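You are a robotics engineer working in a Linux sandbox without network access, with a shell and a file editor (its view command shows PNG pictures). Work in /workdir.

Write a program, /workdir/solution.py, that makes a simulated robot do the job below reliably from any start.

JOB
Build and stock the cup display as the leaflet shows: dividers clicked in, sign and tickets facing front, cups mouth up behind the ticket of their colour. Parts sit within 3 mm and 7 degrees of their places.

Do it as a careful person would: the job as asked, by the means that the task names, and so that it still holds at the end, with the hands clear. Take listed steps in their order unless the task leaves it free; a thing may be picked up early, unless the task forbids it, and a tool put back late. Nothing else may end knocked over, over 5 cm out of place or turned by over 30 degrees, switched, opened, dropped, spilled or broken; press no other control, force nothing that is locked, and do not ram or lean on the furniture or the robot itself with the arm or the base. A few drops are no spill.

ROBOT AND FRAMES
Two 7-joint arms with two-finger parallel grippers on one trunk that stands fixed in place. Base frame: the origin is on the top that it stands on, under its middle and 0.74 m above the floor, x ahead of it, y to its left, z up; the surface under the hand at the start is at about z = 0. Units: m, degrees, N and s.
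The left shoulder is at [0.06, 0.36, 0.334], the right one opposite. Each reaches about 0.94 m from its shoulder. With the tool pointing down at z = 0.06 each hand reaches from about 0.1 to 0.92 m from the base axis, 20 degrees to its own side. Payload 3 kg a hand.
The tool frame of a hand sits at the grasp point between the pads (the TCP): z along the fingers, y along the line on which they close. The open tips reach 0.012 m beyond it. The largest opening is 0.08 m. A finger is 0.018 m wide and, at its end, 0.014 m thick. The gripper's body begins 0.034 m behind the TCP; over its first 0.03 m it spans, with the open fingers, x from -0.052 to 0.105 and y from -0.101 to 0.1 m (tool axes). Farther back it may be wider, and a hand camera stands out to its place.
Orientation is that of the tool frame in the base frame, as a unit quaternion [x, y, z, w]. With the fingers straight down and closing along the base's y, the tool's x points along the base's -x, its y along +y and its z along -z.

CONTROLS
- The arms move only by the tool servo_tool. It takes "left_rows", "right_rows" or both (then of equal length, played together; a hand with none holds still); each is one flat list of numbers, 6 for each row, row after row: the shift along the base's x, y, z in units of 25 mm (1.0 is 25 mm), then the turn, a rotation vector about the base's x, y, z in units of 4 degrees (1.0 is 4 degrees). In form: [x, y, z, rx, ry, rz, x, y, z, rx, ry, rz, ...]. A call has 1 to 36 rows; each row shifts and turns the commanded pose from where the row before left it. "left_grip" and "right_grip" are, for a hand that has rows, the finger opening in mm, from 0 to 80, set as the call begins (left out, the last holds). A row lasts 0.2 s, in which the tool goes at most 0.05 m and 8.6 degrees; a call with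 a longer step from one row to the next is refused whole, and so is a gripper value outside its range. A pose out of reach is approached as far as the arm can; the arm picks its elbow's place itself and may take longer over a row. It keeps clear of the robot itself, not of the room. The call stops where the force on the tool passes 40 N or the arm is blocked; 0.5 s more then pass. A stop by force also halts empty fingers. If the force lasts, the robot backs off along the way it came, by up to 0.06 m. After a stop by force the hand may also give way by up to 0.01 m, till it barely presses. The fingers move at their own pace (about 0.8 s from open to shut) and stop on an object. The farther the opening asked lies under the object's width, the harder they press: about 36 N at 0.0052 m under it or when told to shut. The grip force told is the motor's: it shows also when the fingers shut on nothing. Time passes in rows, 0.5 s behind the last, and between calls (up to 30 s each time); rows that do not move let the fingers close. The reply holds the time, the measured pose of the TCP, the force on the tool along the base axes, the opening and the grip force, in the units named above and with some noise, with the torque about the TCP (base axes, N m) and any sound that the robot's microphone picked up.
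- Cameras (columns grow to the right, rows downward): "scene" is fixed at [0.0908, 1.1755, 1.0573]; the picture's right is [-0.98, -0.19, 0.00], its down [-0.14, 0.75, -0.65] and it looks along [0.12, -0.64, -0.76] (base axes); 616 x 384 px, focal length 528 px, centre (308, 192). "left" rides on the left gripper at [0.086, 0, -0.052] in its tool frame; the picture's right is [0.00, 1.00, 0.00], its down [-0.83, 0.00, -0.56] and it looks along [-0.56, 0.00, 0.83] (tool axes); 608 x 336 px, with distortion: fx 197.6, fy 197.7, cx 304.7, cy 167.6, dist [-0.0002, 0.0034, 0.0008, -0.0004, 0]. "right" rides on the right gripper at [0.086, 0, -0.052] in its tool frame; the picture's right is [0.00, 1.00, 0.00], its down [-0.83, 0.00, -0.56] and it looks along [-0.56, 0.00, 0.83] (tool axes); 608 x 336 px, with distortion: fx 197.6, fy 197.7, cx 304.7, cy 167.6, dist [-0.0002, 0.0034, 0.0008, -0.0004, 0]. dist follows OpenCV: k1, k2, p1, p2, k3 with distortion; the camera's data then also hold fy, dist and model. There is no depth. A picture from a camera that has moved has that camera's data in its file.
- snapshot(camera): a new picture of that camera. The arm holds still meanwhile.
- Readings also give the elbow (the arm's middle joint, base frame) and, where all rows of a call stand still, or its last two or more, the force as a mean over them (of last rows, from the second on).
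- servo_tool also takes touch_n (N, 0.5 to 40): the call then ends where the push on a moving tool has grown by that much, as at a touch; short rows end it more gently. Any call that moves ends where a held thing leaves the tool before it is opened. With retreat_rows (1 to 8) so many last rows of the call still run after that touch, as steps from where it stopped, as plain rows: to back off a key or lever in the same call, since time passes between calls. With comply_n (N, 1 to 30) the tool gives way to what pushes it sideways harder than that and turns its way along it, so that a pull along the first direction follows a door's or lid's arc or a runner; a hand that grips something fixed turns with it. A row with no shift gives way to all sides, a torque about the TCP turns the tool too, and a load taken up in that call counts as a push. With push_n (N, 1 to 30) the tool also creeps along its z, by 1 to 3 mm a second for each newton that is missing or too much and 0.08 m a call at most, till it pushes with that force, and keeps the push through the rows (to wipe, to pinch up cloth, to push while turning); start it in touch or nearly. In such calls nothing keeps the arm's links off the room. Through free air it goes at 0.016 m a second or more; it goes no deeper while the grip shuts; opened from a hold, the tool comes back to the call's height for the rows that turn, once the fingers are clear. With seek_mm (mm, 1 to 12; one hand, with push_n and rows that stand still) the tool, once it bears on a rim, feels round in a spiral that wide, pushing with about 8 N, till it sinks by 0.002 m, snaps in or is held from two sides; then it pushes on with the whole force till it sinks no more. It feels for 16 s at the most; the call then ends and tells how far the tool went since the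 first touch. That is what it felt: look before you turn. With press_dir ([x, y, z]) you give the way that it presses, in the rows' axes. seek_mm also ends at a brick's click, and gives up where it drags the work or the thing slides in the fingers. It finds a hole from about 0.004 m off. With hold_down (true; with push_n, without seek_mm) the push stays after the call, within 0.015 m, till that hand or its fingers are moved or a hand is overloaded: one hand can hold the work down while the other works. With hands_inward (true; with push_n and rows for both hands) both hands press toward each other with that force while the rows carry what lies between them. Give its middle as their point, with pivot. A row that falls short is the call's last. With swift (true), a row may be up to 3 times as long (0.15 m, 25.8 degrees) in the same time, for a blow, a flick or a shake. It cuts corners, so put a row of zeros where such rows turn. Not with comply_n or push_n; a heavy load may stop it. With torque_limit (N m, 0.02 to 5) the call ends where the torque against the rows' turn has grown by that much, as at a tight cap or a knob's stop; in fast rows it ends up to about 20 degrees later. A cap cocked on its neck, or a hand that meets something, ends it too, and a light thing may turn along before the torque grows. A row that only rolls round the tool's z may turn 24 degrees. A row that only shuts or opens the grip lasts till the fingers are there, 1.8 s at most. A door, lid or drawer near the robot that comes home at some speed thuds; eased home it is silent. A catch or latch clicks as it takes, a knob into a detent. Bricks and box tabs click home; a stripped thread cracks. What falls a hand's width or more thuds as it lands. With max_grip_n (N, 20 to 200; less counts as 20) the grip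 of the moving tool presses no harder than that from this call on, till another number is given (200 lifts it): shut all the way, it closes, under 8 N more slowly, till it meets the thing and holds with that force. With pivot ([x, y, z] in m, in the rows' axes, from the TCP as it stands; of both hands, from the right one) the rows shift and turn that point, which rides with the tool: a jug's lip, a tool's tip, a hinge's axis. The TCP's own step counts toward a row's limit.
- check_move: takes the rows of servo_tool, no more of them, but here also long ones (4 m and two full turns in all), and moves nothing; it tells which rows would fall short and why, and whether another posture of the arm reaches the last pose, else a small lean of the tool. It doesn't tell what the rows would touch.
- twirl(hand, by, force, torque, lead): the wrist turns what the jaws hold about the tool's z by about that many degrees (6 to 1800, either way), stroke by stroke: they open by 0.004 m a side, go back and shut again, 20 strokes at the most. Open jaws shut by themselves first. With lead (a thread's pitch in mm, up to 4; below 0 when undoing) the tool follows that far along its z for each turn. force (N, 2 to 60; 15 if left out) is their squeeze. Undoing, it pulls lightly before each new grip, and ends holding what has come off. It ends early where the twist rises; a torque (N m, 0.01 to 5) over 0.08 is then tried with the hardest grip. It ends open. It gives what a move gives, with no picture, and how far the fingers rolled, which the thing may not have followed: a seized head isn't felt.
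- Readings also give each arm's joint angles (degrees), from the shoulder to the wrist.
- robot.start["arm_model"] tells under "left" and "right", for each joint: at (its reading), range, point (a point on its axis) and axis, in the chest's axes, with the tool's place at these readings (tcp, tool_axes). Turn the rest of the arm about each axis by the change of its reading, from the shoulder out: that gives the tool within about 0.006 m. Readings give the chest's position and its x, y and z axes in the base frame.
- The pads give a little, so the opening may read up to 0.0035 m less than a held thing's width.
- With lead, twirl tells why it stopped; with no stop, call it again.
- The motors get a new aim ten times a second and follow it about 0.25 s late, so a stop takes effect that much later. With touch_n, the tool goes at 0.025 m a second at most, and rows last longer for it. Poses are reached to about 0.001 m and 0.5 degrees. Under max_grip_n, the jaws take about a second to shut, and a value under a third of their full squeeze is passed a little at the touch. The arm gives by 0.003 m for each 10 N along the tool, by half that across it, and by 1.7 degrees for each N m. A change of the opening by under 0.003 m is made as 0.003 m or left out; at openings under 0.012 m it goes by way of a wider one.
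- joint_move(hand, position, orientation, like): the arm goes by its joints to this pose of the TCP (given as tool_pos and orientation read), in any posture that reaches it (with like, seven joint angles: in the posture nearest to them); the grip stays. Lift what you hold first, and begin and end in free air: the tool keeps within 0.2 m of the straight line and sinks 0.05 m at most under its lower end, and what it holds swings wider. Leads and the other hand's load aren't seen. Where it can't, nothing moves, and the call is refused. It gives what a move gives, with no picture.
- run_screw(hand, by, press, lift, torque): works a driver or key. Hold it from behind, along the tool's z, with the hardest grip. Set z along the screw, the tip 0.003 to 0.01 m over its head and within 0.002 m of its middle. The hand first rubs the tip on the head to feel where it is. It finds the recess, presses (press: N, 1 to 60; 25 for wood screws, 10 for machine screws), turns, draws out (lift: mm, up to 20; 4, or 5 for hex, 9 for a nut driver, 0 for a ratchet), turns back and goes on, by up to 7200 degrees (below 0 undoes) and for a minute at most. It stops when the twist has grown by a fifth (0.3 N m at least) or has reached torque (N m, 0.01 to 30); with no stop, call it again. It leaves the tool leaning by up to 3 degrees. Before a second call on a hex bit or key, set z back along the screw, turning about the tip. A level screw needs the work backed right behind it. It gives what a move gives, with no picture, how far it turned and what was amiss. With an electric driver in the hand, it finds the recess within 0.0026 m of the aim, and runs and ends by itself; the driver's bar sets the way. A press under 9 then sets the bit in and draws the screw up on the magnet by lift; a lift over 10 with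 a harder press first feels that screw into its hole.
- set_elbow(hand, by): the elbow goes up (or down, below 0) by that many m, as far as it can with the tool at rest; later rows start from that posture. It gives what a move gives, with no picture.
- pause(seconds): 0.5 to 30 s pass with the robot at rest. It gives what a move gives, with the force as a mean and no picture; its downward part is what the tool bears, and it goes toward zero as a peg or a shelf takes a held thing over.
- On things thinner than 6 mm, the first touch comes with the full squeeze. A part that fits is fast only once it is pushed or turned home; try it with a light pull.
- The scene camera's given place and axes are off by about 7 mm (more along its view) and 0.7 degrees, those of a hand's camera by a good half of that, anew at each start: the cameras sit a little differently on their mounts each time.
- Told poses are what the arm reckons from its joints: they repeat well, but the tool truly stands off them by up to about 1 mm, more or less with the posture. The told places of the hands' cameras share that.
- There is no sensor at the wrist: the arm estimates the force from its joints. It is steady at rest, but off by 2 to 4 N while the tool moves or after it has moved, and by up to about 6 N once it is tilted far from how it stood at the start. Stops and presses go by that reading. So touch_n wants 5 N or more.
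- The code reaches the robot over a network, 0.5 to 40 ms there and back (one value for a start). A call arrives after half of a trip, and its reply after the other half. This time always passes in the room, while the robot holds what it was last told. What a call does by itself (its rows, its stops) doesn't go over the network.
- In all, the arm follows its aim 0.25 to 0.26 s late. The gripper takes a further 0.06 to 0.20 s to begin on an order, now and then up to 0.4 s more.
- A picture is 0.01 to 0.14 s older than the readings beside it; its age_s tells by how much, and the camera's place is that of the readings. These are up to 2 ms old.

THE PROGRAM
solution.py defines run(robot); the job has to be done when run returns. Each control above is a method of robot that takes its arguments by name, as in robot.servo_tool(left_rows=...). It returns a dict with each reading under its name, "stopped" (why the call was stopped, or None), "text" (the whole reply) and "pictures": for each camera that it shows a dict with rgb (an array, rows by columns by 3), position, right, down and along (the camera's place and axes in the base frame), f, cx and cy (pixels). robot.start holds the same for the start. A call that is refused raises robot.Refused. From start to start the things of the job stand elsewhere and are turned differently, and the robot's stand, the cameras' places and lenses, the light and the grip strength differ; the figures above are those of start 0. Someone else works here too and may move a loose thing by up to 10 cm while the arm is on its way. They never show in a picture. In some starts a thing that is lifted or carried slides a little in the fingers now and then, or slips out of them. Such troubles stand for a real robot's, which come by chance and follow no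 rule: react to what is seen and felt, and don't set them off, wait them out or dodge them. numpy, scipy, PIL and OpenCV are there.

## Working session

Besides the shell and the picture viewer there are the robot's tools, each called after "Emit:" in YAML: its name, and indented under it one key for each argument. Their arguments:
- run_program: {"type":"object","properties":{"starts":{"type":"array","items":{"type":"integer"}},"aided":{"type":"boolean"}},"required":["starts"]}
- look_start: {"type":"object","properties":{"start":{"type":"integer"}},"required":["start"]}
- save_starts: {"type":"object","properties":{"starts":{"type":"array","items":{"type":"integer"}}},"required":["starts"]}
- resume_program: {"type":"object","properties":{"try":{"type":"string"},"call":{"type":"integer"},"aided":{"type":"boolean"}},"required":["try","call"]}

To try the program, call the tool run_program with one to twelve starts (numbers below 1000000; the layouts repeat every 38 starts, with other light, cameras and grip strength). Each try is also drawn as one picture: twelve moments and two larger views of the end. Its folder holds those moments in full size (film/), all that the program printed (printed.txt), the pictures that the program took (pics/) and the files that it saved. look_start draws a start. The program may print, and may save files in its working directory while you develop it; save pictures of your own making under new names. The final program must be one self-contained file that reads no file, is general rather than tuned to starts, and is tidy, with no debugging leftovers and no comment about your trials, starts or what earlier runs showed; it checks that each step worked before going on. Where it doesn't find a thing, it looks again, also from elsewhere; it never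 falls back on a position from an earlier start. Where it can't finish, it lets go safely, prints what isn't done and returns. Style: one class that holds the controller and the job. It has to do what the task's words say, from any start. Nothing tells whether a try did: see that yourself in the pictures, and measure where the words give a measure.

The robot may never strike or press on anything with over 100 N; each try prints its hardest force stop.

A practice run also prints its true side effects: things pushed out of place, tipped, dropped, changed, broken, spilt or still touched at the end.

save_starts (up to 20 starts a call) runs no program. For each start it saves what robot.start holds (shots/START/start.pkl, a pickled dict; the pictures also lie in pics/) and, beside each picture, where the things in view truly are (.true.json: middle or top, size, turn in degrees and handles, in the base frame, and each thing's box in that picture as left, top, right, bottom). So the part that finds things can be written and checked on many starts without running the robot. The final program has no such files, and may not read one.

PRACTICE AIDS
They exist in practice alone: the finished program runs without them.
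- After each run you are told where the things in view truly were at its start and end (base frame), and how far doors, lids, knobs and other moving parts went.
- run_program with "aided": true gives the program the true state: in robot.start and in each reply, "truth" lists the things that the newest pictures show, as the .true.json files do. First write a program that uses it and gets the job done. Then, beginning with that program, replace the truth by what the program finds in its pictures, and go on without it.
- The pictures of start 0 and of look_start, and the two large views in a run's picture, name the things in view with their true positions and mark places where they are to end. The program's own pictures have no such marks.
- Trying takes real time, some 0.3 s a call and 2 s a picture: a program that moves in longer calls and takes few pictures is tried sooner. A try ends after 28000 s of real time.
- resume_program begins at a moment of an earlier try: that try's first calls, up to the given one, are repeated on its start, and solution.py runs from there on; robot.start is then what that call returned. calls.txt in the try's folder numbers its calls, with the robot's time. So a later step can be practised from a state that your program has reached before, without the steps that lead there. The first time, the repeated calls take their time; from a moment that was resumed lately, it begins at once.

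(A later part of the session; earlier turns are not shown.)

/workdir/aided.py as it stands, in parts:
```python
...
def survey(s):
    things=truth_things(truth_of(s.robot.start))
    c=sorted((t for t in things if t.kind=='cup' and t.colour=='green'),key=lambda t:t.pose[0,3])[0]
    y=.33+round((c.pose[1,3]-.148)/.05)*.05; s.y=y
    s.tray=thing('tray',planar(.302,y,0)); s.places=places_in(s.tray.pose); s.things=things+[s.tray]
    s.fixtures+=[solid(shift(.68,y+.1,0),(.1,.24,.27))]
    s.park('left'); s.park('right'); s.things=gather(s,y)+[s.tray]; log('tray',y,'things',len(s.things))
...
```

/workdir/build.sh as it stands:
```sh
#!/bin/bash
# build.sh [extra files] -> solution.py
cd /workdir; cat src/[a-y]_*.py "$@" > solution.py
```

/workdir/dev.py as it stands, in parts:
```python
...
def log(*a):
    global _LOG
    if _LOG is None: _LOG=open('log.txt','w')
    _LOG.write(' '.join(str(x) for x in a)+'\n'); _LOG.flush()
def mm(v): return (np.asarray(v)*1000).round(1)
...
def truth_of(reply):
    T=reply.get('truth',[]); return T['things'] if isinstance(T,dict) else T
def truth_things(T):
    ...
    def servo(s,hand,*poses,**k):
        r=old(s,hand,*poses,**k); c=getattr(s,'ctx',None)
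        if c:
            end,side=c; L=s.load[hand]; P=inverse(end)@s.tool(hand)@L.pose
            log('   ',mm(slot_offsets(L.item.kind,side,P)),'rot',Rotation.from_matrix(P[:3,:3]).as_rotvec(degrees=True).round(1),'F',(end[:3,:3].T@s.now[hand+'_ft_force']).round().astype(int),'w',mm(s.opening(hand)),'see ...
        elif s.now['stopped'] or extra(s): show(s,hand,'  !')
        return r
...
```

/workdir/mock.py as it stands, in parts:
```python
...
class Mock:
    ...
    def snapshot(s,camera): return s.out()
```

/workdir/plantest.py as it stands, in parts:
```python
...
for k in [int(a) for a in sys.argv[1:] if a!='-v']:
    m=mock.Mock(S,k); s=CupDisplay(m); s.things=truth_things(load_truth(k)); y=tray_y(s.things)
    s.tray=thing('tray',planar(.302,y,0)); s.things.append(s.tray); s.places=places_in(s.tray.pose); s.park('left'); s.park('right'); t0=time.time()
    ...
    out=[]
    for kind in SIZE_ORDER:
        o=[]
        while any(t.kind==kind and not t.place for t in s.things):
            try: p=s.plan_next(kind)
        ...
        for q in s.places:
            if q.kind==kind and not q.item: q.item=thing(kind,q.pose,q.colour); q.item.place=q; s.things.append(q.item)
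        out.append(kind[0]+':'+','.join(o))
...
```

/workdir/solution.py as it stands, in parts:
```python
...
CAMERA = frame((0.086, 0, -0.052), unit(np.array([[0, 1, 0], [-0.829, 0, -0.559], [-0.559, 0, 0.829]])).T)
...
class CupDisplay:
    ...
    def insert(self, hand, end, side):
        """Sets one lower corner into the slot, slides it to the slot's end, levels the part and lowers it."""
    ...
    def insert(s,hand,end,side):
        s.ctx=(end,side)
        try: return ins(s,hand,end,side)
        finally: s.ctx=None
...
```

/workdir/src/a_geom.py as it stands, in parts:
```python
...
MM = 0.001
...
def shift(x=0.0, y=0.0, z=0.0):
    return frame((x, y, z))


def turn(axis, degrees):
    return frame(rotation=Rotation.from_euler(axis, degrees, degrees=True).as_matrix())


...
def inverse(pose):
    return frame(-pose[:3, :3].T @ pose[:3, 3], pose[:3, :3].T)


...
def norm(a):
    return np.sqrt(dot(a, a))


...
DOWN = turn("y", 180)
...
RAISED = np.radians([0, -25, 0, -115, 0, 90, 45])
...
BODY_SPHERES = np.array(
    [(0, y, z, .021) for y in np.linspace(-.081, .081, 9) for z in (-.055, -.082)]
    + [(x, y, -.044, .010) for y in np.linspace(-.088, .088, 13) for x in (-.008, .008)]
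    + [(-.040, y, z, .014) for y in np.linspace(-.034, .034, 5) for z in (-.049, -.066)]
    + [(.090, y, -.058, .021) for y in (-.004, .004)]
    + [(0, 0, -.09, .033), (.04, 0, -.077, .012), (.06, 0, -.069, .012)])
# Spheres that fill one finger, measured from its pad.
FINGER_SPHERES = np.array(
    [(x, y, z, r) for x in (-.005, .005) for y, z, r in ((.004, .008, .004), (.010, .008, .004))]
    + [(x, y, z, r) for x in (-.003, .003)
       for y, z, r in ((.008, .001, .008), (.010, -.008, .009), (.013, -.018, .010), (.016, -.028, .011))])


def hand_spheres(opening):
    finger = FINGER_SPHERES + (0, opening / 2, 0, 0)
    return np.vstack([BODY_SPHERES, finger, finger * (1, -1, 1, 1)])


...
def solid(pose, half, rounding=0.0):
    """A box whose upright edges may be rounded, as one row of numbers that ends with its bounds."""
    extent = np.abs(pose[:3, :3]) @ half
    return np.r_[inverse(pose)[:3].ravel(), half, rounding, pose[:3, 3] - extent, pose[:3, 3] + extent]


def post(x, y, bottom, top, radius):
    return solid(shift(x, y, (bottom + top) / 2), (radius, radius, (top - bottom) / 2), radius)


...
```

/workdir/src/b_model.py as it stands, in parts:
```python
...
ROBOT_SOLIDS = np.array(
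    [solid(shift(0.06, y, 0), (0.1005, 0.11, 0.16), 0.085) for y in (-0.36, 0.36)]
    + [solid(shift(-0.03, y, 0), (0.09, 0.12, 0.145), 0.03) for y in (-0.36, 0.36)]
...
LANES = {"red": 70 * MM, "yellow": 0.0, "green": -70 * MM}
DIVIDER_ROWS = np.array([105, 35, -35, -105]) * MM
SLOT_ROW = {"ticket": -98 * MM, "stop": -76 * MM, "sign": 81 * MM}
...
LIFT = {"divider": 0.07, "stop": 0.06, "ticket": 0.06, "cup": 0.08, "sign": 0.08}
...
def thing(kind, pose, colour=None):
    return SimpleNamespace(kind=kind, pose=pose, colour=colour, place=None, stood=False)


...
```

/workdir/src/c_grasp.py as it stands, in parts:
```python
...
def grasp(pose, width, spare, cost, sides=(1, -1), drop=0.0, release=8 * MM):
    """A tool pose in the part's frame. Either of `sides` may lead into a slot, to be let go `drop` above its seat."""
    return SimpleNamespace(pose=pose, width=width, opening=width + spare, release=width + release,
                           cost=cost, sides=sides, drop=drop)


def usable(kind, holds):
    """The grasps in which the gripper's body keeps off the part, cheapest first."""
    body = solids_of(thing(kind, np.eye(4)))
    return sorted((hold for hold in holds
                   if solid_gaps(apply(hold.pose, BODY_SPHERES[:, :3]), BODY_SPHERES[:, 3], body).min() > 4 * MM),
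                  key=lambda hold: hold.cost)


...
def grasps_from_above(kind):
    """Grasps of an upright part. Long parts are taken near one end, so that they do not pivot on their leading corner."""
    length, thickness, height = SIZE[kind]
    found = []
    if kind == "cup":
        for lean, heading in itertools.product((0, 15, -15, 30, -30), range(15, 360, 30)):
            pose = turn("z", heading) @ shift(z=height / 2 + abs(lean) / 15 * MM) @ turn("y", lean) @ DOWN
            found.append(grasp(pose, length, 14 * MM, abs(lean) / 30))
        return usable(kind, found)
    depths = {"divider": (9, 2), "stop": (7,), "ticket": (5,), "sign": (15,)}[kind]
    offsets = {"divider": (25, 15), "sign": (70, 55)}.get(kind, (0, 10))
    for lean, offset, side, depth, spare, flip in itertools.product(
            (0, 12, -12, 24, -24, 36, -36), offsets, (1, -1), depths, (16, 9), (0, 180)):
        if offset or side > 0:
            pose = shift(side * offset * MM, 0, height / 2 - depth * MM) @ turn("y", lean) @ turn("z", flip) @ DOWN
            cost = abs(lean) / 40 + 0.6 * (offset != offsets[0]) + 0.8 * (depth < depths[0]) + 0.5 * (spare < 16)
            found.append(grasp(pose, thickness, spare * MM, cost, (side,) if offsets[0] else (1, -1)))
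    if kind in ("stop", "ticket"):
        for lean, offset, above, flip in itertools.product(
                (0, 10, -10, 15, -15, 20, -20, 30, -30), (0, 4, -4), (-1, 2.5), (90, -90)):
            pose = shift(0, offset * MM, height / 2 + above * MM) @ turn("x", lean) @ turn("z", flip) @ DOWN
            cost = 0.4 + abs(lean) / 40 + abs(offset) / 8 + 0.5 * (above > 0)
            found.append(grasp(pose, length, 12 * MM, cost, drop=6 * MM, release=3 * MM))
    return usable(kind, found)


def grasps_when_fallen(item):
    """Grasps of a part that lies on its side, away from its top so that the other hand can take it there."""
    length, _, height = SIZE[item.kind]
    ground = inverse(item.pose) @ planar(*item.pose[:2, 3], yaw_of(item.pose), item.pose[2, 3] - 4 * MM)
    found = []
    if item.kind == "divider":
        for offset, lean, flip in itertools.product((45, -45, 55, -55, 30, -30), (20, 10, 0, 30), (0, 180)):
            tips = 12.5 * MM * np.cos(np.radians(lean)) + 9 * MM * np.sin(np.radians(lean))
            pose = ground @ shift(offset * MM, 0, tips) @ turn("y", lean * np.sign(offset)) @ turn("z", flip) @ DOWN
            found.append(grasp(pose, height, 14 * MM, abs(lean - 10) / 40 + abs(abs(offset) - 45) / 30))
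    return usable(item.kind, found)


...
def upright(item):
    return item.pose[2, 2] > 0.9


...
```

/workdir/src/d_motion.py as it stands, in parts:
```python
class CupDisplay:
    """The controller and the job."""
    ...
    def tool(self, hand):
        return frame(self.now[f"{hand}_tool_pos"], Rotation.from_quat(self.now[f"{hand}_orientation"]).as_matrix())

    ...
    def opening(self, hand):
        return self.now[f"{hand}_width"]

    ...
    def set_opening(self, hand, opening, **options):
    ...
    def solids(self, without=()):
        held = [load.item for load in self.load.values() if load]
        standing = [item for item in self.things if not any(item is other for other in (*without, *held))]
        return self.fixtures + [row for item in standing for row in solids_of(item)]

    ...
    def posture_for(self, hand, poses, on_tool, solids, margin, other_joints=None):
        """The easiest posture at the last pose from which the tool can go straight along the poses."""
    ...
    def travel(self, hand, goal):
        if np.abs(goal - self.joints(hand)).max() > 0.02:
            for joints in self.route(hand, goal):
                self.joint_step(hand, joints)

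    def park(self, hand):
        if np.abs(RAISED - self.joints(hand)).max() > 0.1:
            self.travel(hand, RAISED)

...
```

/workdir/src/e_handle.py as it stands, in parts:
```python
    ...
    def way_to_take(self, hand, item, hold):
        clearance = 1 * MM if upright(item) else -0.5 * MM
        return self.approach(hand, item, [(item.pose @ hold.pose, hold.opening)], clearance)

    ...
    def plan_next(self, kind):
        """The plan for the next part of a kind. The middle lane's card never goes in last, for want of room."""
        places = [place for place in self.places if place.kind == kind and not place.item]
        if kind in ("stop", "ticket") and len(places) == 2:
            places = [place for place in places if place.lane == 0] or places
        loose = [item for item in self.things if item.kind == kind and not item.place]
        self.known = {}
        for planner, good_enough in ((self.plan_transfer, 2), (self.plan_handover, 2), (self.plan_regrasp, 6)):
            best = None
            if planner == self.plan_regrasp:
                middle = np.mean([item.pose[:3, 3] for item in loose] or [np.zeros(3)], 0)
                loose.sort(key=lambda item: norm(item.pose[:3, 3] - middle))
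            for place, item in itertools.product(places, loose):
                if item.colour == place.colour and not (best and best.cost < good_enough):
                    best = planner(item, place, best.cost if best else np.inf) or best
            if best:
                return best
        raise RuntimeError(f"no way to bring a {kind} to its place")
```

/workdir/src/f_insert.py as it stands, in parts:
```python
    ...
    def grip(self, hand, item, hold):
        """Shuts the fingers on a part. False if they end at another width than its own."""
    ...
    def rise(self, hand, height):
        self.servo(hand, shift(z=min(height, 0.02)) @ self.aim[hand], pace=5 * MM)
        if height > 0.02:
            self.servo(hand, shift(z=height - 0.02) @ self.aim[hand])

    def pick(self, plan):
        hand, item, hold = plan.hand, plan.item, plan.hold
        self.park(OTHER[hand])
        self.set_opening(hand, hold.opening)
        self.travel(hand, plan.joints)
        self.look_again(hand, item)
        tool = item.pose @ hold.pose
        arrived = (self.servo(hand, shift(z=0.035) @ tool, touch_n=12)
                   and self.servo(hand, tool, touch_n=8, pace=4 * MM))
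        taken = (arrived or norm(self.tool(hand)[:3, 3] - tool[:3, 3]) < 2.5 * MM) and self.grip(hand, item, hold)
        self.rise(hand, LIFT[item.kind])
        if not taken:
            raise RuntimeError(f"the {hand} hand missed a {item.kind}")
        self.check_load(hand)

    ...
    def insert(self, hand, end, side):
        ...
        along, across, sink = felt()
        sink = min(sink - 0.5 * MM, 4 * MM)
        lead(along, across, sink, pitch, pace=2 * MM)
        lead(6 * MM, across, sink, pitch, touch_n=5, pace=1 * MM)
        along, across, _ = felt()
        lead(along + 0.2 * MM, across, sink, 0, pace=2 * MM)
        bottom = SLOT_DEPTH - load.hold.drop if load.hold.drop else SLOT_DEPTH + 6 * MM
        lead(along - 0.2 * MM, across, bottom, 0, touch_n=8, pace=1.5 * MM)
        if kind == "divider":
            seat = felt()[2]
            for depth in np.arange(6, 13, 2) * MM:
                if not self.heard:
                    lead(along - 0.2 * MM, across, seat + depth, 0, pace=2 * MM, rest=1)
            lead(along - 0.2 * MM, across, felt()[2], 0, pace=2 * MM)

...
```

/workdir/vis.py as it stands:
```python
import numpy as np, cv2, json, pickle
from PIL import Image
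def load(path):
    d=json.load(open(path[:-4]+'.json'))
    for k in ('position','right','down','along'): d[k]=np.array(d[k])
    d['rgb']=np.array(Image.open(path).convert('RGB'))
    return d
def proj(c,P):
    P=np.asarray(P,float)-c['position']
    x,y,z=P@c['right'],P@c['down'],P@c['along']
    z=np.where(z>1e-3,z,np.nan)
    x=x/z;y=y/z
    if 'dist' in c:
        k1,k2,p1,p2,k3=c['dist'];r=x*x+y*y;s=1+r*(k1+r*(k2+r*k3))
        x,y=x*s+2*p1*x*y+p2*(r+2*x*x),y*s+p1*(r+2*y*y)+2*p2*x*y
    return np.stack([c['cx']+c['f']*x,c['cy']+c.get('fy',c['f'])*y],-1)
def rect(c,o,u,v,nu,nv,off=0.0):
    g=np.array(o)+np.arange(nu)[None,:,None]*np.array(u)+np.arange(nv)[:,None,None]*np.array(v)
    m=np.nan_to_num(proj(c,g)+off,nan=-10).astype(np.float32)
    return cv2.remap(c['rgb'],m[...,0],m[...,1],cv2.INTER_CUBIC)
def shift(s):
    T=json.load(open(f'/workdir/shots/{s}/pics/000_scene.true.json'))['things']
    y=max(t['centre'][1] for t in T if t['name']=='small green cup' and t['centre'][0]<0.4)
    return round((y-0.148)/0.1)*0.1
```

```bash
cd /workdir && python3 - <<'E'
p='src/b_model.py'; s=open(p).read()
s=s.replace('[solid(shift(0.06, y, 0), (0.1005, 0.11, 0.16), 0.085) for y in (-0.36, 0.36)]','[post(0.06, y, -0.1, 0.16, 0.1) for y in (-0.36, 0.36)]')
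open(p,'w').write(s)
p='src/a_geom.py'; s=open(p).read()
s=s.replace('''    + [(.090, y, -.058''','''    + [(x, y, -.045, .006) for x in (-.014, .014) for y in (-.096, .096)]
    + [(-.048, y, -.043, .005) for y in (-.039, .039)]
    + [(.090, y, -.058''')
open(p,'w').write(s)
E
sed -i "s/solid(shift(.68,y+.1,0),(.1,.24,.27))/solid(shift(.615,y+.1,.133)@turn('y',35.6)@shift(.05),(.06,.22,.17))/" aided.py plantest.py; ./build.sh dev.py && cd tmp && (OMP_NUM_THREADS=1 timeout 570 python3 -W ignore ../plantest.py $(seq 2 2 37) > a.txt & OMP_NUM_THREADS=1 timeout 570 python3 -W ignore ../plantest.py $(seq 3 2 37) > b.txt; wait; cat a.txt b.txt)
```

```text
2 y0.33 d:1.9,2.3,2.4 s:0.9,stand,e2.8,e3.8 t:stand,e1.4,e3.3,e3.5 c:1.9,1.9,1.5,1.9,1.3,1.2 s:1.7 t 37
4 y-0.02 d:2.0,0.8,0.9 s:1.3,1.9,e2.7 t:stand,e1.4,FAIL c:1.7,1.6,1.5,1.2,1.9,1.3 s:1.0 t 40
6 y-0.07 d:0.8,0.9,H0.8 s:1.2,FAIL t:stand,e1.2,FAIL c:1.5,1.6,1.5,1.4,1.4,2.0 s:0.9 t 78
8 y0.43 d:1.7,2.2,1.9 s:3.4,e5.6,e2.9 t:stand,e2.4,stand,e4.2,e4.4 c:1.7,1.9,1.5,1.3,2.2,2.4 s:1.3 t 33
10 y0.43 d:1.6,1.9,2.1 s:2.6,stand,e4.8,e2.9 t:stand,e2.4,e4.9,e4.4 c:1.7,1.9,1.5,1.4,2.4,2.7 s:1.3 t 33
12 y0.03 d:0.8,0.8,H1.1 s:1.7,1.2,2.6 t:stand,e1.3,e4.5,e1.8 c:1.3,1.8,1.5,1.5,1.2,1.2 s:0.8 t 11
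14 y0.13 d:0.9,1.0,1.6 s:1.5,1.9,1.4 t:stand,e1.2,stand,e1.6,e2.5 c:1.6,1.4,1.6,1.3,1.7,1.2 s:0.7 t 14
16 y0.33 d:1.9,2.3,2.5 s:1.1,stand,e2.7,stand,e3.5 t:stand,e2.7,stand,e2.0,e3.2 c:1.9,1.9,1.5,1.8,1.3,1.2 s:1.7 t 46
18 y0.33 d:1.7,1.7,2.0 s:1.0,stand,e2.8,e3.7 t:stand,e1.4,stand,e4.4,e3.5 c:1.9,1.8,1.5,1.8,1.7,1.2 s:1.5 t 39
20 y0.33 d:1.9,2.2,2.2 s:1.0,stand,e2.8,e4.2 t:stand,e1.4,e3.7,e3.5 c:1.9,1.8,1.5,1.8,1.3,1.2 s:1.7 t 25
22 y0.33 d:2.0,1.9,2.0 s:1.0,stand,e2.8,e3.7 t:stand,e2.7,stand,e1.8,e3.3 c:1.9,1.8,1.5,1.9,1.3,1.2 s:1.6 t 38
24 y0.33 d:1.9,1.8,1.9 s:1.0,stand,e2.8,e3.7 t:stand,e1.6,e3.0,e4.1 c:1.9,2.0,1.5,1.8,1.3,1.2 s:1.6 t 18
26 y0.33 d:2.0,2.0,2.3 s:1.0,stand,e2.8,stand,e3.5 t:stand,e1.4,stand,e4.9,e3.2 c:1.9,1.8,1.5,1.8,1.6,1.2 s:1.7 t 43
28 y-0.07 d:0.9,0.9,1.2 s:2.0,3.5,e3.0 t:FAIL c:1.5,2.0,1.5,1.2,1.2,1.7 s:0.8 t 48
30 y0.33 d:1.9,1.9,2.1,3.5 s:1.2 t:stand,e1.4,e2.8,e4.1 c:1.9,1.8,1.5,1.8,1.3,1.2 s:1.7 t 17
32 y0.23 d:1.9,2.8,2.5,H1.2 s:0.9,e2.5 t:stand,e1.3,stand,e1.7,e3.4 c:1.6,1.9,1.5,1.3,1.2,1.1 s:1.2 t 45
3 y0.13 d:2.1,1.1,FAIL s:1.7,2.1,1.5 t:stand,e1.2,stand,e1.6,e2.4 c:1.6,1.5,1.6,1.1,1.7,1.2 s:0.8 t 17
5 y0.13 d:0.9,1.0,2.2 s:1.7,2.0,1.4 t:stand,e1.2,stand,e1.6,e2.4 c:1.6,1.4,1.6,1.3,1.7,1.1 s:1.2 t 17
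7 y0.03 d:0.8,0.8,1.1,1.8 s:1.7,1.2,2.3 t:stand,e1.3,FAIL c:1.1,1.8,1.5,1.5,1.2,1.2 s:0.7 t 8
9 y0.13 d:0.9,1.0,2.0 s:1.6,1.8,1.3 t:stand,e1.2,e3.0,e3.2 c:1.5,1.4,1.6,1.1,1.7,1.2 s:1.3 t 15
11 y0.18 d:2.0,1.7,1.9,4.5 s:0.8,0.9,2.2 t:stand,e1.3,FAIL c:1.3,1.4,1.5,1.1,1.9,1.2 s:0.9 t 9
13 y0.03 d:0.8,0.9,1.1,1.3 s: t:e1.4 c:1.1,1.8,1.5,1.5,1.2,1.2 s:0.7 t 2
15 y0.43 d:1.7,2.0,1.8,1.9 s:3.5,stand,e4.8,e2.9 t:stand,e2.5,FAIL c:1.7,1.9,1.5,1.3,2.2,2.4 s:1.3 t 35
17 y0.13 d:1.0,1.1,2.1 s:1.9,1.4,2.1 t:stand,e1.2,e3.6,stand,e1.7 c:1.7,1.4,1.6,1.3,1.7,1.2 s:0.9 t 25
19 y0.13 d:1.1,2.1,FAIL s:1.3,1.8,1.4 t:stand,e1.2,e4.7,e2.3 c:1.6,1.4,1.6,1.3,1.7,1.2 s:1.0 t 15
21 y0.23 d:1.4,2.1,3.3 s:1.0,1.5,e3.8 t:stand,e1.3,stand,e1.7,e3.2 c:1.5,2.0,1.5,1.2,1.2,1.2 s:1.5 t 38
23 y0.33 d:1.9,1.9,2.5 s:1.0,stand,e2.7,stand,e3.5 t:stand,e3.1,stand,e1.8,e3.2 c:1.9,1.9,1.5,1.8,1.4,1.2 s:1.8 t 41
25 y0.43 d:1.9,1.9,1.8 s:2.7,stand,e4.8,e2.9 t:stand,e2.8,e5.1,e3.4 c:1.7,2.0,1.5,1.3,2.2,2.4 s:1.3 t 30
27 y-0.07 d:0.8,H1.2 s:1.3,2.8,e4.9 t:stand,e1.2,FAIL c:1.5,1.6,1.5,1.2,2.0,1.4 s:0.8 t 40
29 y-0.07 d:0.9,0.9,1.1 s:2.6,2.7,e2.9 t:FAIL c:1.5,1.5,1.5,1.5,1.9,1.7 s:0.8 t 52
31 y0.33 d:2.2,2.3,2.4 s:1.0,stand,e2.8,e3.6 t:stand,e2.7,stand,e1.8,e3.2 c:1.9,1.8,1.5,1.8,1.3,1.2 s:1.7 t 44
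33 y0.03 d:0.8,0.8,1.0 s:1.6,1.4,e2.7 t:stand,e1.5,FAIL c:1.2,1.8,1.5,1.5,1.2,1.3 s:0.8 t 32
35 y0.03 d:0.8,0.8,0.9,1.5 s:1.7,1.2,1.2 t:stand,e1.3,e2.9 c:1.4,1.8,1.5,1.5,1.2,1.2 s:0.9 t 9
37 y0.03 d:0.8,0.9,0.9 s:1.7,1.2,2.4 t:stand,e1.3,e3.7,e1.8 c:1.4,1.9,1.5,1.5,1.2,1.3 s:0.8 t 11
```

```bash
cd /workdir && python3 - <<'E'
p='src/c_grasp.py'; s=open(p).read()
a=s.index('    depths = {"divider"'); b=s.index('    return usable(kind, found)\n\n\ndef grasps_when')
s=s[:a]+'''    depths = {"divider": (9, 2), "stop": (7,), "ticket": (5,), "sign": (15,)}[kind]
    offsets = {"divider": (25, 15, 40), "sign": (70, 55)}.get(kind, (0, 10, 19))
    for lean, offset, side, depth, spare, flip in itertools.product(
            (0, 12, -12, 24, -24, 36, -36, 48, 60), offsets, (1, -1), depths, (16, 9), (0, 180)):
        if offset or side > 0:
            pose = shift(side * offset * MM, 0, height / 2 - depth * MM) @ turn("y", side * lean) @ turn("z", flip)
            cost = abs(lean) / 40 + 0.6 * offsets.index(offset) + 0.8 * (depth < depths[0]) + 0.5 * (spare < 16)
            found.append(grasp(pose @ DOWN, thickness, spare * MM, cost, (side,) if offsets[0] else (1, -1)))
    if kind in ("stop", "ticket"):
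        for lean, side, offset, above, flip in itertools.product(
                (0, 10, 15, 20, 25, 30, 35), (1, -1), (0, 4), (-1, 2.5), (90, -90)):
            pose = shift(0, side * offset * MM, height / 2 + above * MM) @ turn("x", -side * lean) @ turn("z", flip)
            cost = 0.4 + lean / 40 + offset / 8 + 0.5 * (above > 0)
            found.append(grasp(pose @ DOWN, length, 12 * MM, cost, drop=6 * MM, release=3 * MM))
            found.append(grasp(pose @ DOWN @ turn("z", 0), length, 7 * MM, cost + 0.6, drop=6 * MM, release=3 * MM))
            if lean:
                pose = shift(0, -side * offset * MM, height / 2 + above * MM) @ turn("x", -side * lean) @ turn("z", flip)
                if offset: found.append(grasp(pose @ DOWN, length, 12 * MM, cost, drop=6 * MM, release=3 * MM))
'''+s[b:]
s=s.replace('''        for offset, lean, flip in itertools.product((45, -45, 55, -55, 30, -30), (20, 10, 0, 30), (0, 180)):
            tips = 12.5 * MM * np.cos(np.radians(lean)) + 9 * MM * np.sin(np.radians(lean))
            pose = ground @ shift(offset * MM, 0, tips) @ turn("y", lean * np.sign(offset)) @ turn("z", flip) @ DOWN
            found.append(grasp(pose, height, 14 * MM, abs(lean - 10) / 40 + abs(abs(offset) - 45) / 30))
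''','''        for offset, side, lean, spare, flip in itertools.product((45, 55, 30), (1, -1), (10, 20, 0, 30), (14, 7), (0, 180)):
            tips = 12.5 * MM * np.cos(np.radians(lean)) + 9 * MM * np.sin(np.radians(lean))
            pose = ground @ shift(side * offset * MM, 0, tips) @ turn("y", side * lean) @ turn("z", flip) @ DOWN
            found.append(grasp(pose, height, spare * MM, abs(lean - 10) / 40 + abs(offset - 45) / 30 + (spare < 14)))
''')
open(p,'w').write(s)
p='src/b_model.py'; s=open(p).read()
s=s.replace('np.array([105, 35, -35, -105])','np.array([-105, -35, 35, 105])')
open(p,'w').write(s)
p='src/e_handle.py'; s=open(p).read()
s=s.replace('''        loose = [item''','''        if kind == "divider":
            places = places[:1]
        loose = [item''')
open(p,'w').write(s)
E
./build.sh dev.py && cd tmp && (OMP_NUM_THREADS=1 timeout 570 python3 -W ignore ../plantest.py 4 6 28 3 7 11 > a.txt & OMP_NUM_THREADS=1 timeout 570 python3 -W ignore ../plantest.py 15 19 27 29 33 > b.txt; wait; cat a.txt b.txt)
```

```text
4 y-0.02 d:1.4,2.0,0.8 s:1.3,1.9,e2.7 t:stand,e1.4,FAIL c:1.7,1.6,1.5,1.2,1.9,1.3 s:1.0 t 59
6 y-0.07 d:1.1,1.1,H0.8 s:1.2,stand,1.0,e3.1 t:stand,e1.2,FAIL c:1.5,1.6,1.5,1.4,1.4,2.0 s:0.9 t 109
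28 y-0.07 d:1.5,1.1,0.9 s:2.0,3.5,e3.0 t:stand,e1.8,stand,e2.6,e3.2 c:1.5,2.0,1.5,1.2,1.2,1.7 s:0.8 t 97
3 y0.13 d:2.1,1.0,H1.9 s:1.7,2.1,1.5 t:stand,e1.2,stand,e1.6,e2.4 c:1.6,1.5,1.6,1.1,1.7,1.2 s:0.8 t 19
7 y0.03 d:1.0,0.9,1.0,1.6 s:1.7,1.2,2.3 t:stand,e1.3,FAIL c:1.1,1.8,1.5,1.5,1.2,1.2 s:0.7 t 9
11 y0.18 d:1.9,2.0,2.0,2.8 s:0.8,0.9,2.2 t:stand,e1.3,FAIL c:1.3,1.4,1.5,1.1,1.9,1.2 s:0.9 t 11
15 y0.43 d:1.9,2.0,2.0,1.6 s:3.5,stand,e5.3,e2.9 t:stand,e2.5,FAIL c:1.7,1.9,1.5,1.3,2.2,2.4 s:1.3 t 50
19 y0.13 d:1.1,2.3,H0.9 s:1.3,1.8,1.4 t:stand,e1.2,e4.7,e2.3 c:1.6,1.4,1.6,1.3,1.7,1.2 s:1.0 t 17
27 y-0.07 d:1.5,H1.2 s:1.3,2.8,e4.2 t:stand,e1.2,FAIL c:1.5,1.6,1.5,1.2,2.0,1.4 s:0.8 t 57
29 y-0.07 d:1.5,1.2,0.9 s:2.6,2.7,e2.9 t:FAIL c:1.5,1.5,1.5,1.5,1.9,1.7 s:0.8 t 74
33 y0.03 d:1.0,0.9,0.9 s:1.6,1.4,e2.7 t:stand,e1.3,e2.9,e1.8 c:1.2,1.8,1.5,1.5,1.2,1.3 s:0.8 t 21
```

```bash
cd /workdir && cat >> dev.py <<'E'
def complete(things):
    "fill in the rack, the holder and cards missing from the truth"
    t=next((t for t in things if t.kind=='ticket'),None)
    if t is None: return things
    R=t.pose@shift(-{'green':1,'red':0,'yellow':-1}[t.colour]*.068,-.024); R[2,3]=0
    new=[thing('ticket',R@shift(k*.068,.024,.023),c) for c,k in (('green',1),('red',0),('yellow',-1))]+[thing('stop',R@shift(k*.068,-.024,.03)) for k in (1,0,-1)]
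    keep=[]
    for t in things+new:
        if not any(o.kind==t.kind and norm(o.pose[:3,3]-t.pose[:3,3])<.006 for o in keep): keep.append(t)
    keep.append(thing('rack',R))
    for t in things:
        if t.kind=='sign': H=t.pose.copy(); H[2,3]=0; keep.append(thing('holder',H)); break
    return keep
E
sed -i 's/s.things=truth_things(load_truth(k));/s.things=complete(truth_things(load_truth(k)));/' plantest.py
sed -i 's/^    for kind in SIZE_ORDER:/    only=[a for a in sys.argv if a in SIZE]\n    for kind in SIZE_ORDER:/; s/        while any(t.kind==kind and not t.place for t in s.things):/        if only and kind not in only: s.things=[t for t in s.things if t.kind!=kind or SIZE_ORDER.index(kind)>SIZE_ORDER.index(only[0])]\n        while (not only or kind in only) and any(t.kind==kind and not t.place for t in s.things):/; s/if a!=.-v.\]/if a.isdigit()]/; s/            if q.kind==kind and not q.item:/            if q.kind==kind and not q.item and not (only and SIZE_ORDER.index(kind)>SIZE_ORDER.index(only[0])):/' plantest.py
./build.sh dev.py && cd tmp && (OMP_NUM_THREADS=1 timeout 570 python3 -W ignore ../plantest.py ticket -v 4 6 7 11 > a.txt & OMP_NUM_THREADS=1 timeout 570 python3 -W ignore ../plantest.py ticket -v 15 27 29 > b.txt; wait; cat a.txt b.txt)
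```

```text
ticket green [ 191. -229.] l w5 lean0 at[0,0,13] op21 to [332.  50.] side0 c2.7 31
ticket green [332.  50.] l w52 lean0 at[0,0,17] op64 to [204. -90.] side-1 c1.4 35
4 y-0.02 d: s: t:stand,e1.4,FAIL c: s: t 49
ticket green [ 184. -263.] l w5 lean24 at[0,0,13] op21 to [332.   0.] side0 c3.6 37
ticket green [332.   0.] l w52 lean0 at[0,0,17] op64 to [ 204. -140.] side-1 c1.3 41
6 y-0.07 d: s: t:stand,e1.3,FAIL c: s: t 59
ticket red [ 187. -230.] l w5 lean0 at[0,0,13] op21 to [332. 100.] side0 c2.7 7
ticket red [332. 100.] r w52 lean0 at[0,0,17] op64 to [204. 100.] side1 c1.3 7
ticket yellow [ 172.9 -296.5] l w5 lean48 at[10,0,13] op21 to [302. 280.] side0 c6.1 23
ticket yellow [302. 280.] r w52 lean0 at[0,0,17] op64 to [204.  30.] side-1 c1.8 24
ticket green [ 201. -164.] l w52 lean0 at[0,0,17] op64 to [204. -40.] side-1 c1.8 24
7 y0.03 d: s: t:stand,e1.3,stand,e1.8,e1.8 c: s: t 24
ticket red [88. 93.] r w5 lean0 at[0,0,13] op21 to [332. 250.] side0 c2.8 7
ticket red [332. 250.] r w52 lean0 at[0,0,17] op64 to [204. 250.] side-1 c1.3 7
11 y0.18 d: s: t:stand,e1.3,FAIL c: s: t 23
ticket yellow [ 85. 134.] r w5 lean0 at[0,0,13] op21 to [332. 360.] side0 c6.2 20
ticket yellow [332. 360.] l w52 lean10 at[0,0,17] op64 to [204. 430.] side1 c4.7 23
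ticket red [122. 191.] r w5 lean12 at[-19,0,13] op21 to [452. 350.] side0 c6.7 39
ticket green [159. 248.] r w52 lean25 at[0,0,17] op64 to [204. 360.] side-1 c2.7 42
ticket red [452. 350.] l w52 lean0 at[0,0,17] op64 to [204. 500.] side1 c3.4 43
15 y0.43 d: s: t:stand,e4.7,stand,e2.7,e3.4 c: s: t 43
ticket green [ 218. -277.] l w5 lean12 at[0,0,13] op21 to [452. -70.] side0 c2.7 29
ticket green [452. -70.] l w52 lean0 at[0,0,17] op64 to [ 204. -140.] side-1 c1.2 33
27 y-0.07 d: s: t:stand,e1.2,FAIL c: s: t 47
29 y-0.07 d: s: t:FAIL c: s: t 45
```

```bash
cd /workdir && python3 - <<'E'
import sys; sys.path.insert(0,'/workdir')
from solution import *
import vis
c=vis.load('runs/019_start5/pics/211_left.png')
c['position']=CAMERA[:3,3]; c['right'],c['down'],c['along']=CAMERA[:3,:3].T
im=vis.rect(c,(.009,-.07,-.04),(0,.0001,0),(0,0,.0001),1400,650)
im=np.clip(im*1.6,0,255).astype(np.uint8)
for y in range(0,1400,100): cv2.line(im,(y,0),(y,20),(255,0,0),1); cv2.putText(im,str(y//10-70),(y+2,35),0,.5,(255,255,0))
for z in range(0,650,100): cv2.line(im,(0,z),(1400,z),(255,0,0),1); cv2.putText(im,str(z//10-40),(2,z+15),0,.5,(255,255,0))
cv2.imwrite('tmp/m.png',im[...,::-1])
E
```

```text
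(no output)
```

View /workdir/tmp/m.png

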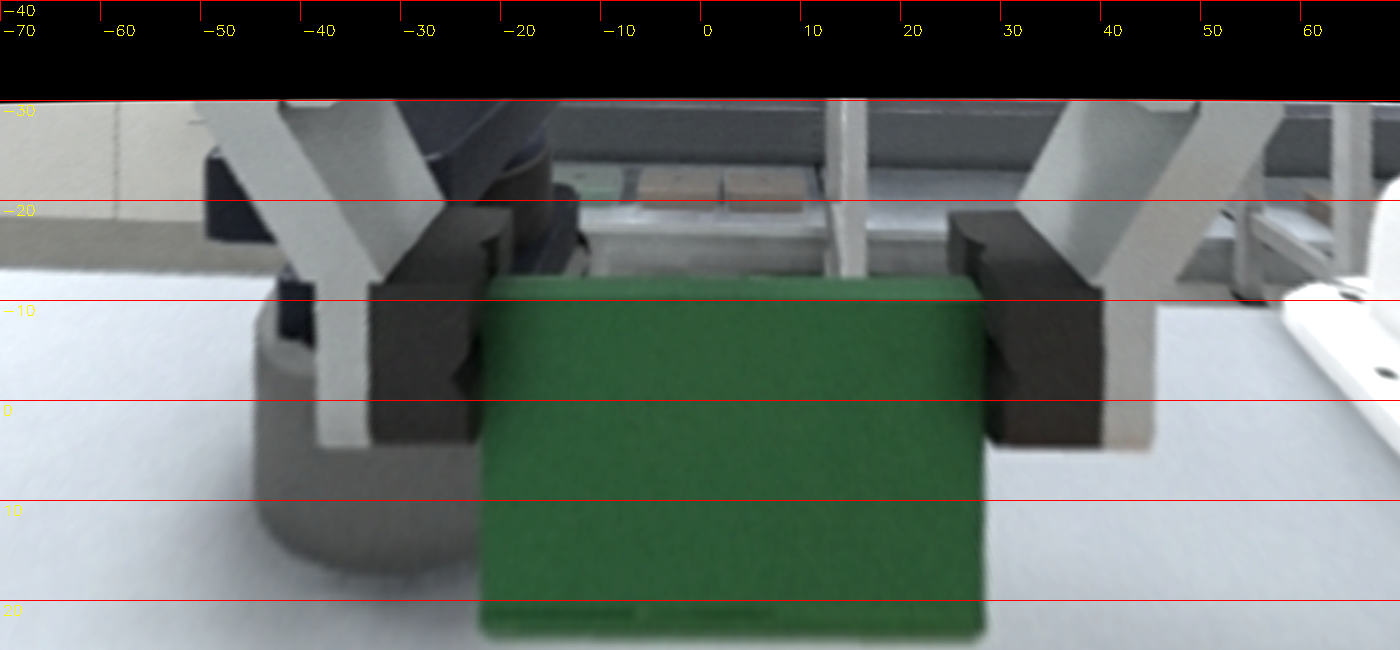

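```bash
cd /workdir && cat > ex12.py <<'E'
def run(robot):
    s=CupDisplay(robot); s.things=complete(truth_things(truth_of(robot.start))); s.park('left'); s.park('right'); h='right'
    it=[t for t in s.things if t.colour=='red' and t.kind=='ticket'][0]
    for lean in (0,20):
        for flip in (90,-90):
            T=it.pose@shift(z=.017)@turn('x',lean)@turn('z',flip)@DOWN
            f=s.posture_for(h,[T,shift(z=.06)@T],BODY_SPHERES,s.solids(),.002,RAISED)
            if f: break
        if not f: log('no',lean); continue
        s.set_opening(h,.06); s.travel(h,f.joints); s.set_opening(h,.054); s.servo(h,rest=2); log('lean',lean,'w',s.opening(h)); robot.snapshot(camera=h)
        for k,off in enumerate((-2,-1.3,-.6,0,.6,1.3,2)):
            G=T@shift(y=off*MM)
            s.servo(h,shift(z=.019)@G,rest=1)
            if k==3: robot.snapshot(camera=h)
            a=(inverse(T)@s.tool(h))[1,3]
            s.servo(h,G,touch_n=5,pace=.002); log(off,'was',mm(a),'now',mm((inverse(T)@s.tool(h))[1,3]),'dz',mm(s.tool(h)[2,3]-T[2,3]),'w',mm(s.opening(h)),bool(s.now['stopped']))
            s.servo(h,shift(z=.019+T[2,3]-s.aim[h][2,3])@s.aim[h],pace=.005)
        s.rise(h,.05)
E
./build.sh dev.py ex12.py
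```

```text
(no output)
```

Emit:
run_program:
  starts: [1]
  aided: true

```text
start 1: the program ran to its end; ended at 77 s after 61 calls; force stops 0; side effects: none; picture: runs/025_start1/film.png
truly, at the start (base frame, m): front stop middle [0.159, 0.107, 0.03], turned -58.0 degrees; red price ticket middle [0.155, 0.024, 0.023], turned -58.0 degrees; small red cup middle [0.35, 0.06, 0.03], turned -90.0 degrees; small red cup middle [0.554, 0.011, 0.03], turned -121.0 degrees; front stop middle [0.196, 0.05, 0.03], turned -58.0 degrees; yellow price ticket middle [0.191, -0.034, 0.023], turned -58.0 degrees; small yellow cup middle [0.317, -0.059, 0.03], turned -81.0 degrees; small yellow cup middle [0.448, 0.215, 0.03], turned -93.0 degrees; front stop middle [0.232, -0.008, 0.03], turned -58.0 degrees; green price ticket middle [0.119, 0.081, 0.023], turned -58.0 degrees; small green cup middle [0.35, 0.148, 0.03], turned -40.0 degrees; small green cup middle [0.512, 0.117, 0.03], turned -55.0 degrees; header sign middle [0.429, 0.627, 0.08], turned -78.0 degrees; lane divider middle [0.221, 0.487, 0.023], turned -90.0 degrees; lane divider middle [0.288, 0.541, 0.023], turned -89.0 degrees; lane divider middle [0.266, 0.6, 0.004], turned 86.0 degrees
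truly, at the end (base frame, m): front stop middle [0.159, 0.107, 0.03], turned -58.0 degrees; red price ticket middle [0.155, 0.024, 0.023], turned -58.0 degrees; small red cup middle [0.35, 0.06, 0.03], turned -90.0 degrees; small red cup middle [0.554, 0.011, 0.03], turned -121.0 degrees; front stop middle [0.196, 0.05, 0.03], turned -58.0 degrees; yellow price ticket middle [0.192, -0.034, 0.023], turned -58.0 degrees; small yellow cup middle [0.317, -0.059, 0.03], turned -81.0 degrees; small yellow cup middle [0.448, 0.215, 0.03], turned -93.0 degrees; front stop middle [0.232, -0.008, 0.03], turned -58.0 degrees; green price ticket middle [0.118, 0.082, 0.023], turned -58.0 degrees; small green cup middle [0.35, 0.148, 0.03], turned -40.0 degrees; small green cup middle [0.512, 0.117, 0.03], turned -55.0 degrees; header sign middle [0.429, 0.627, 0.08], turned -78.0 degrees; lane divider middle [0.221, 0.487, 0.023], turned -90.0 degrees; lane divider middle [0.288, 0.541, 0.023], turned -89.0 degrees; lane divider middle [0.266, 0.6, 0.004], turned 86.0 degrees
```

```bash
cd /workdir; cat $(ls -d runs/* | tail -1)/log.txt | cut -c1-300 | head -100
```

```text
lean 0 w 0.0541
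-2 was -1.7 now -2.0 dz 13.3 w 54.1 True
-1.3 was -1.3 now -1.0 dz 13.3 w 54.1 True
-0.6 was -0.2 now -0.5 dz -0.1 w 54.1 False
0 was -0.2 now 0.3 dz -0.2 w 54.1 False
0.6 was 0.8 now 0.7 dz 13.3 w 54.1 True
1.3 was 1.0 now 1.1 dz -0.4 w 54.1 False
2 was 1.2 now 1.1 dz 13.1 w 54.1 True
lean 20 w 0.0541
-2 was -1.2 now -2.0 dz 14.7 w 54.1 True
-1.3 was -0.9 now -1.1 dz 15.4 w 54.1 True
-0.6 was -0.8 now -0.2 dz -0.1 w 54.1 False
0 was -0.1 now 0.1 dz 0.0 w 54.1 False
0.6 was 0.7 now 0.6 dz -0.3 w 54.1 False
1.3 was 1.5 now 1.3 dz -0.4 w 54.1 False
2 was 2.2 now 2.1 dz 15.3 w 54.1 True
```

```bash
cd /workdir
python3 - <<'E'
p='src/a_geom.py'; s=open(p).read()
a=s.index('FINGER_SPHERES = '); b=s.index('def hand_spheres')
s=s[:a]+'''FINGER_SPHERES = np.array(
    [(x, y, .008, .004) for x in (-.005, .005) for y in (.004, .010)]
    + [(x, y, z, r) for x in (-.002, .002) for y, z, r in (
        (.007, .002, .007), (.007, -.004, .007), (.0105, -.014, .008), (.014, -.022, .009), (.018, -.03, .01))])


'''+s[b:]
open(p,'w').write(s)
p='src/c_grasp.py'; s=open(p).read()
a=s.index('    depths = {"divider"'); b=s.index('    return usable(kind, found)\n\n\ndef grasps_when')
s=s[:a]+'''    depths = {"divider": (9, 2), "stop": (7,), "ticket": (5,), "sign": (15,)}[kind]
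    offsets = {"divider": (25, 15, 40), "sign": (70, 55)}.get(kind, (0, 12))
    for lean, offset, side, depth, spare, flip in itertools.product(
            (0, 12, -12, 24, -24, 36, -36), offsets, (1, -1), depths, (16, 9), (0, 180)):
        if offset or side > 0:
            pose = shift(side * offset * MM, 0, height / 2 - depth * MM) @ turn("y", lean) @ turn("z", flip)
            cost = abs(lean) / 40 + 0.6 * offsets.index(offset) + 0.8 * (depth < depths[0]) + 0.5 * (spare < 16)
            found.append(grasp(pose @ DOWN, thickness, spare * MM, cost, (side,) if offsets[0] else (1, -1)))
    if kind in ("stop", "ticket"):
        for lean, offset, above, spare, flip in itertools.product(
                (0, 10, -10, 15, -15, 20, -20, 25, -25, 30, -30, 35, -35), (0, 4, -4), (-1, 2.5), (12, 2), (90, -90)):
            pose = shift(0, offset * MM, height / 2 + above * MM) @ turn("x", lean) @ turn("z", flip)
            cost = 0.4 + abs(lean) / 40 + abs(offset) / 8 + 0.5 * (above > 0) + 0.2 * (spare < 12)
            found.append(grasp(pose @ DOWN, length, spare * MM, cost, drop=6 * MM, release=3 * MM))
'''+s[b:]
open(p,'w').write(s)
p='src/e_handle.py'; s=open(p).read()
s=s.replace('clearance = 1 * MM if upright(item) else -0.5 * MM','clearance = min(1 * MM, (hold.opening - hold.width) / 2 - 1.5 * MM) if upright(item) else -0.5 * MM')
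open(p,'w').write(s)
p='src/f_insert.py'; s=open(p).read()
a=s.index('        tool = item.pose @ hold.pose\n'); b=s.index('        self.rise(hand, LIFT[item.kind])\n        if not taken')
s=s[:a]+'''        taken = self.reach_down(hand, item.pose @ hold.pose, hold) and self.grip(hand, item, hold)
'''+s[b:]
s=s.replace('''    def pick(self, plan):''','''    def reach_down(self, hand, tool, hold):
        """Lowers the open hand round a part. Where the fingers have little room, they feel for the gap."""
        narrow = hold.opening - hold.width < 4 * MM
        for aside in np.array([0, 1.2, -1.2, 2.4, -2.4, 0.6, -0.6, 1.8, -1.8, 3.3, -3.3] if narrow else [0]) * MM:
            goal = tool @ shift(y=aside)
            if not self.servo(hand, shift(z=0.02 if narrow else 0.035) @ goal, touch_n=12):
                return False
            self.servo(hand, goal, touch_n=5 if narrow else 8, pace=3 * MM)
            if norm(self.tool(hand)[:3, 3] - goal[:3, 3]) < 2.5 * MM:
                return True
            if not self.now["stopped"]:
                return False
            self.rise(hand, 4 * MM)
        return False

    def pick(self, plan):''')
open(p,'w').write(s)
E
./build.sh dev.py && cd tmp && (OMP_NUM_THREADS=1 timeout 570 python3 -W ignore ../plantest.py stop ticket $(seq 0 2 37) > a.txt & OMP_NUM_THREADS=1 timeout 570 python3 -W ignore ../plantest.py stop ticket $(seq 1 2 37) > b.txt; wait; cat a.txt b.txt)
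```

```text
0 y0.33 d: s:1.0,e3.3,e3.4 t:e2.1,e2.9,e2.7 c: s: t 10
2 y0.33 d: s:0.9,e3.5,e3.3 t:e2.0,e3.6,e2.8 c: s: t 10
4 y-0.02 d: s:1.3,1.9,e2.5 t:e2.0,e3.1,e3.4 c: s: t 11
6 y-0.07 d: s:1.2,e3.3,e2.8 t:e3.8,FAIL c: s: t 29
8 y0.43 d: s:e3.3,e5.0,3.2 t:e2.9,stand,e4.8,e4.6 c: s: t 23
10 y0.43 d: s:2.6,e5.2,e2.7 t:e2.9,e5.3,e4.4 c: s: t 14
12 y0.03 d: s:1.7,1.2,2.5 t:e2.0,e3.9,e2.6 c: s: t 10
14 y0.13 d: s:1.5,1.9,1.4 t:e2.7,e5.3,e2.6 c: s: t 13
16 y0.33 d: s:1.1,e3.1,e3.6 t:e2.3,e3.2,e2.7 c: s: t 11
18 y0.33 d: s:1.0,e3.1,e3.1 t:e2.4,e3.2,e2.8 c: s: t 11
20 y0.33 d: s:1.0,e3.4,e3.6 t:e2.0,e4.0,e3.0 c: s: t 11
22 y0.33 d: s:1.0,e3.4,e3.1 t:e2.5,e3.1,e2.7 c: s: t 11
24 y0.33 d: s:1.0,e3.2,e3.2 t:e2.5,e3.1,e2.8 c: s: t 11
26 y0.33 d: s:1.0,e3.3,e3.1 t:e2.2,e3.1,e2.7 c: s: t 11
28 y-0.07 d: s:2.0,e3.3,3.2 t:e3.4,e5.6,e2.7 c: s: t 26
30 y0.33 d: s:1.2,e3.3,e3.4 t:e2.0,e3.3,e2.7 c: s: t 11
32 y0.23 d: s:0.9,1.8,e2.7 t:e2.4,e3.4,e2.9 c: s: t 17
34 y0.43 d: s:2.6,e6.5,stand,e2.7 t:e4.7,e4.6,stand,e4.0 c: s: t 27
36 y0.03 d: s:1.6,1.2,e2.5 t:e2.3,e3.1,e2.7 c: s: t 12
1 y0.33 d: s:1.1,e3.1,e3.6 t:e2.5,e3.0,e2.7 c: s: t 11
3 y0.13 d: s:1.7,2.1,1.5 t:e2.9,stand,e1.4,e2.7 c: s: t 15
5 y0.13 d: s:1.7,2.0,1.4 t:e2.7,stand,e1.4,e2.8 c: s: t 16
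7 y0.03 d: s:1.7,1.2,2.3 t:e2.2,FAIL c: s: t 20
9 y0.13 d: s:1.6,1.8,1.3 t:e3.2,e2.8,e2.7 c: s: t 14
11 y0.18 d: s:0.8,0.9,2.1 t:e2.6,FAIL c: s: t 21
13 y0.03 d: s:1.6,1.2,1.1 t:e2.1,e3.0,e2.6 c: s: t 9
15 y0.43 d: s:e3.3,e5.6,3.5 t:e2.9,e6.1,e4.7 c: s: t 18
17 y0.13 d: s:1.9,1.4,2.1 t:e3.3,e3.1,stand,e1.5 c: s: t 24
19 y0.13 d: s:1.3,1.8,1.4 t:e2.6,e5.1,e2.6 c: s: t 13
21 y0.23 d: s:1.0,1.5,e3.6 t:e2.3,e3.3,e2.8 c: s: t 14
23 y0.33 d: s:1.0,e3.2,e3.6 t:e2.1,e3.1,e2.7 c: s: t 11
25 y0.43 d: s:2.7,e5.3,e2.7 t:e3.0,e5.5,e4.4 c: s: t 16
27 y-0.07 d: s:1.3,2.8,e3.8 t:e2.0,e6.0,e4.0 c: s: t 18
29 y-0.07 d: s:2.5,2.6,e2.6 t:e3.3,e4.8,e2.7 c: s: t 38
31 y0.33 d: s:1.0,e3.3,e3.1 t:e2.3,e3.0,e2.7 c: s: t 11
33 y0.03 d: s:1.6,1.4,e2.5 t:e2.1,e3.3,e2.7 c: s: t 12
35 y0.03 d: s:1.7,1.2,1.2 t:e2.0,e3.3,e2.6 c: s: t 10
37 y0.03 d: s:1.7,1.2,2.4 t:e2.0,e3.4,e2.6 c: s: t 11
```

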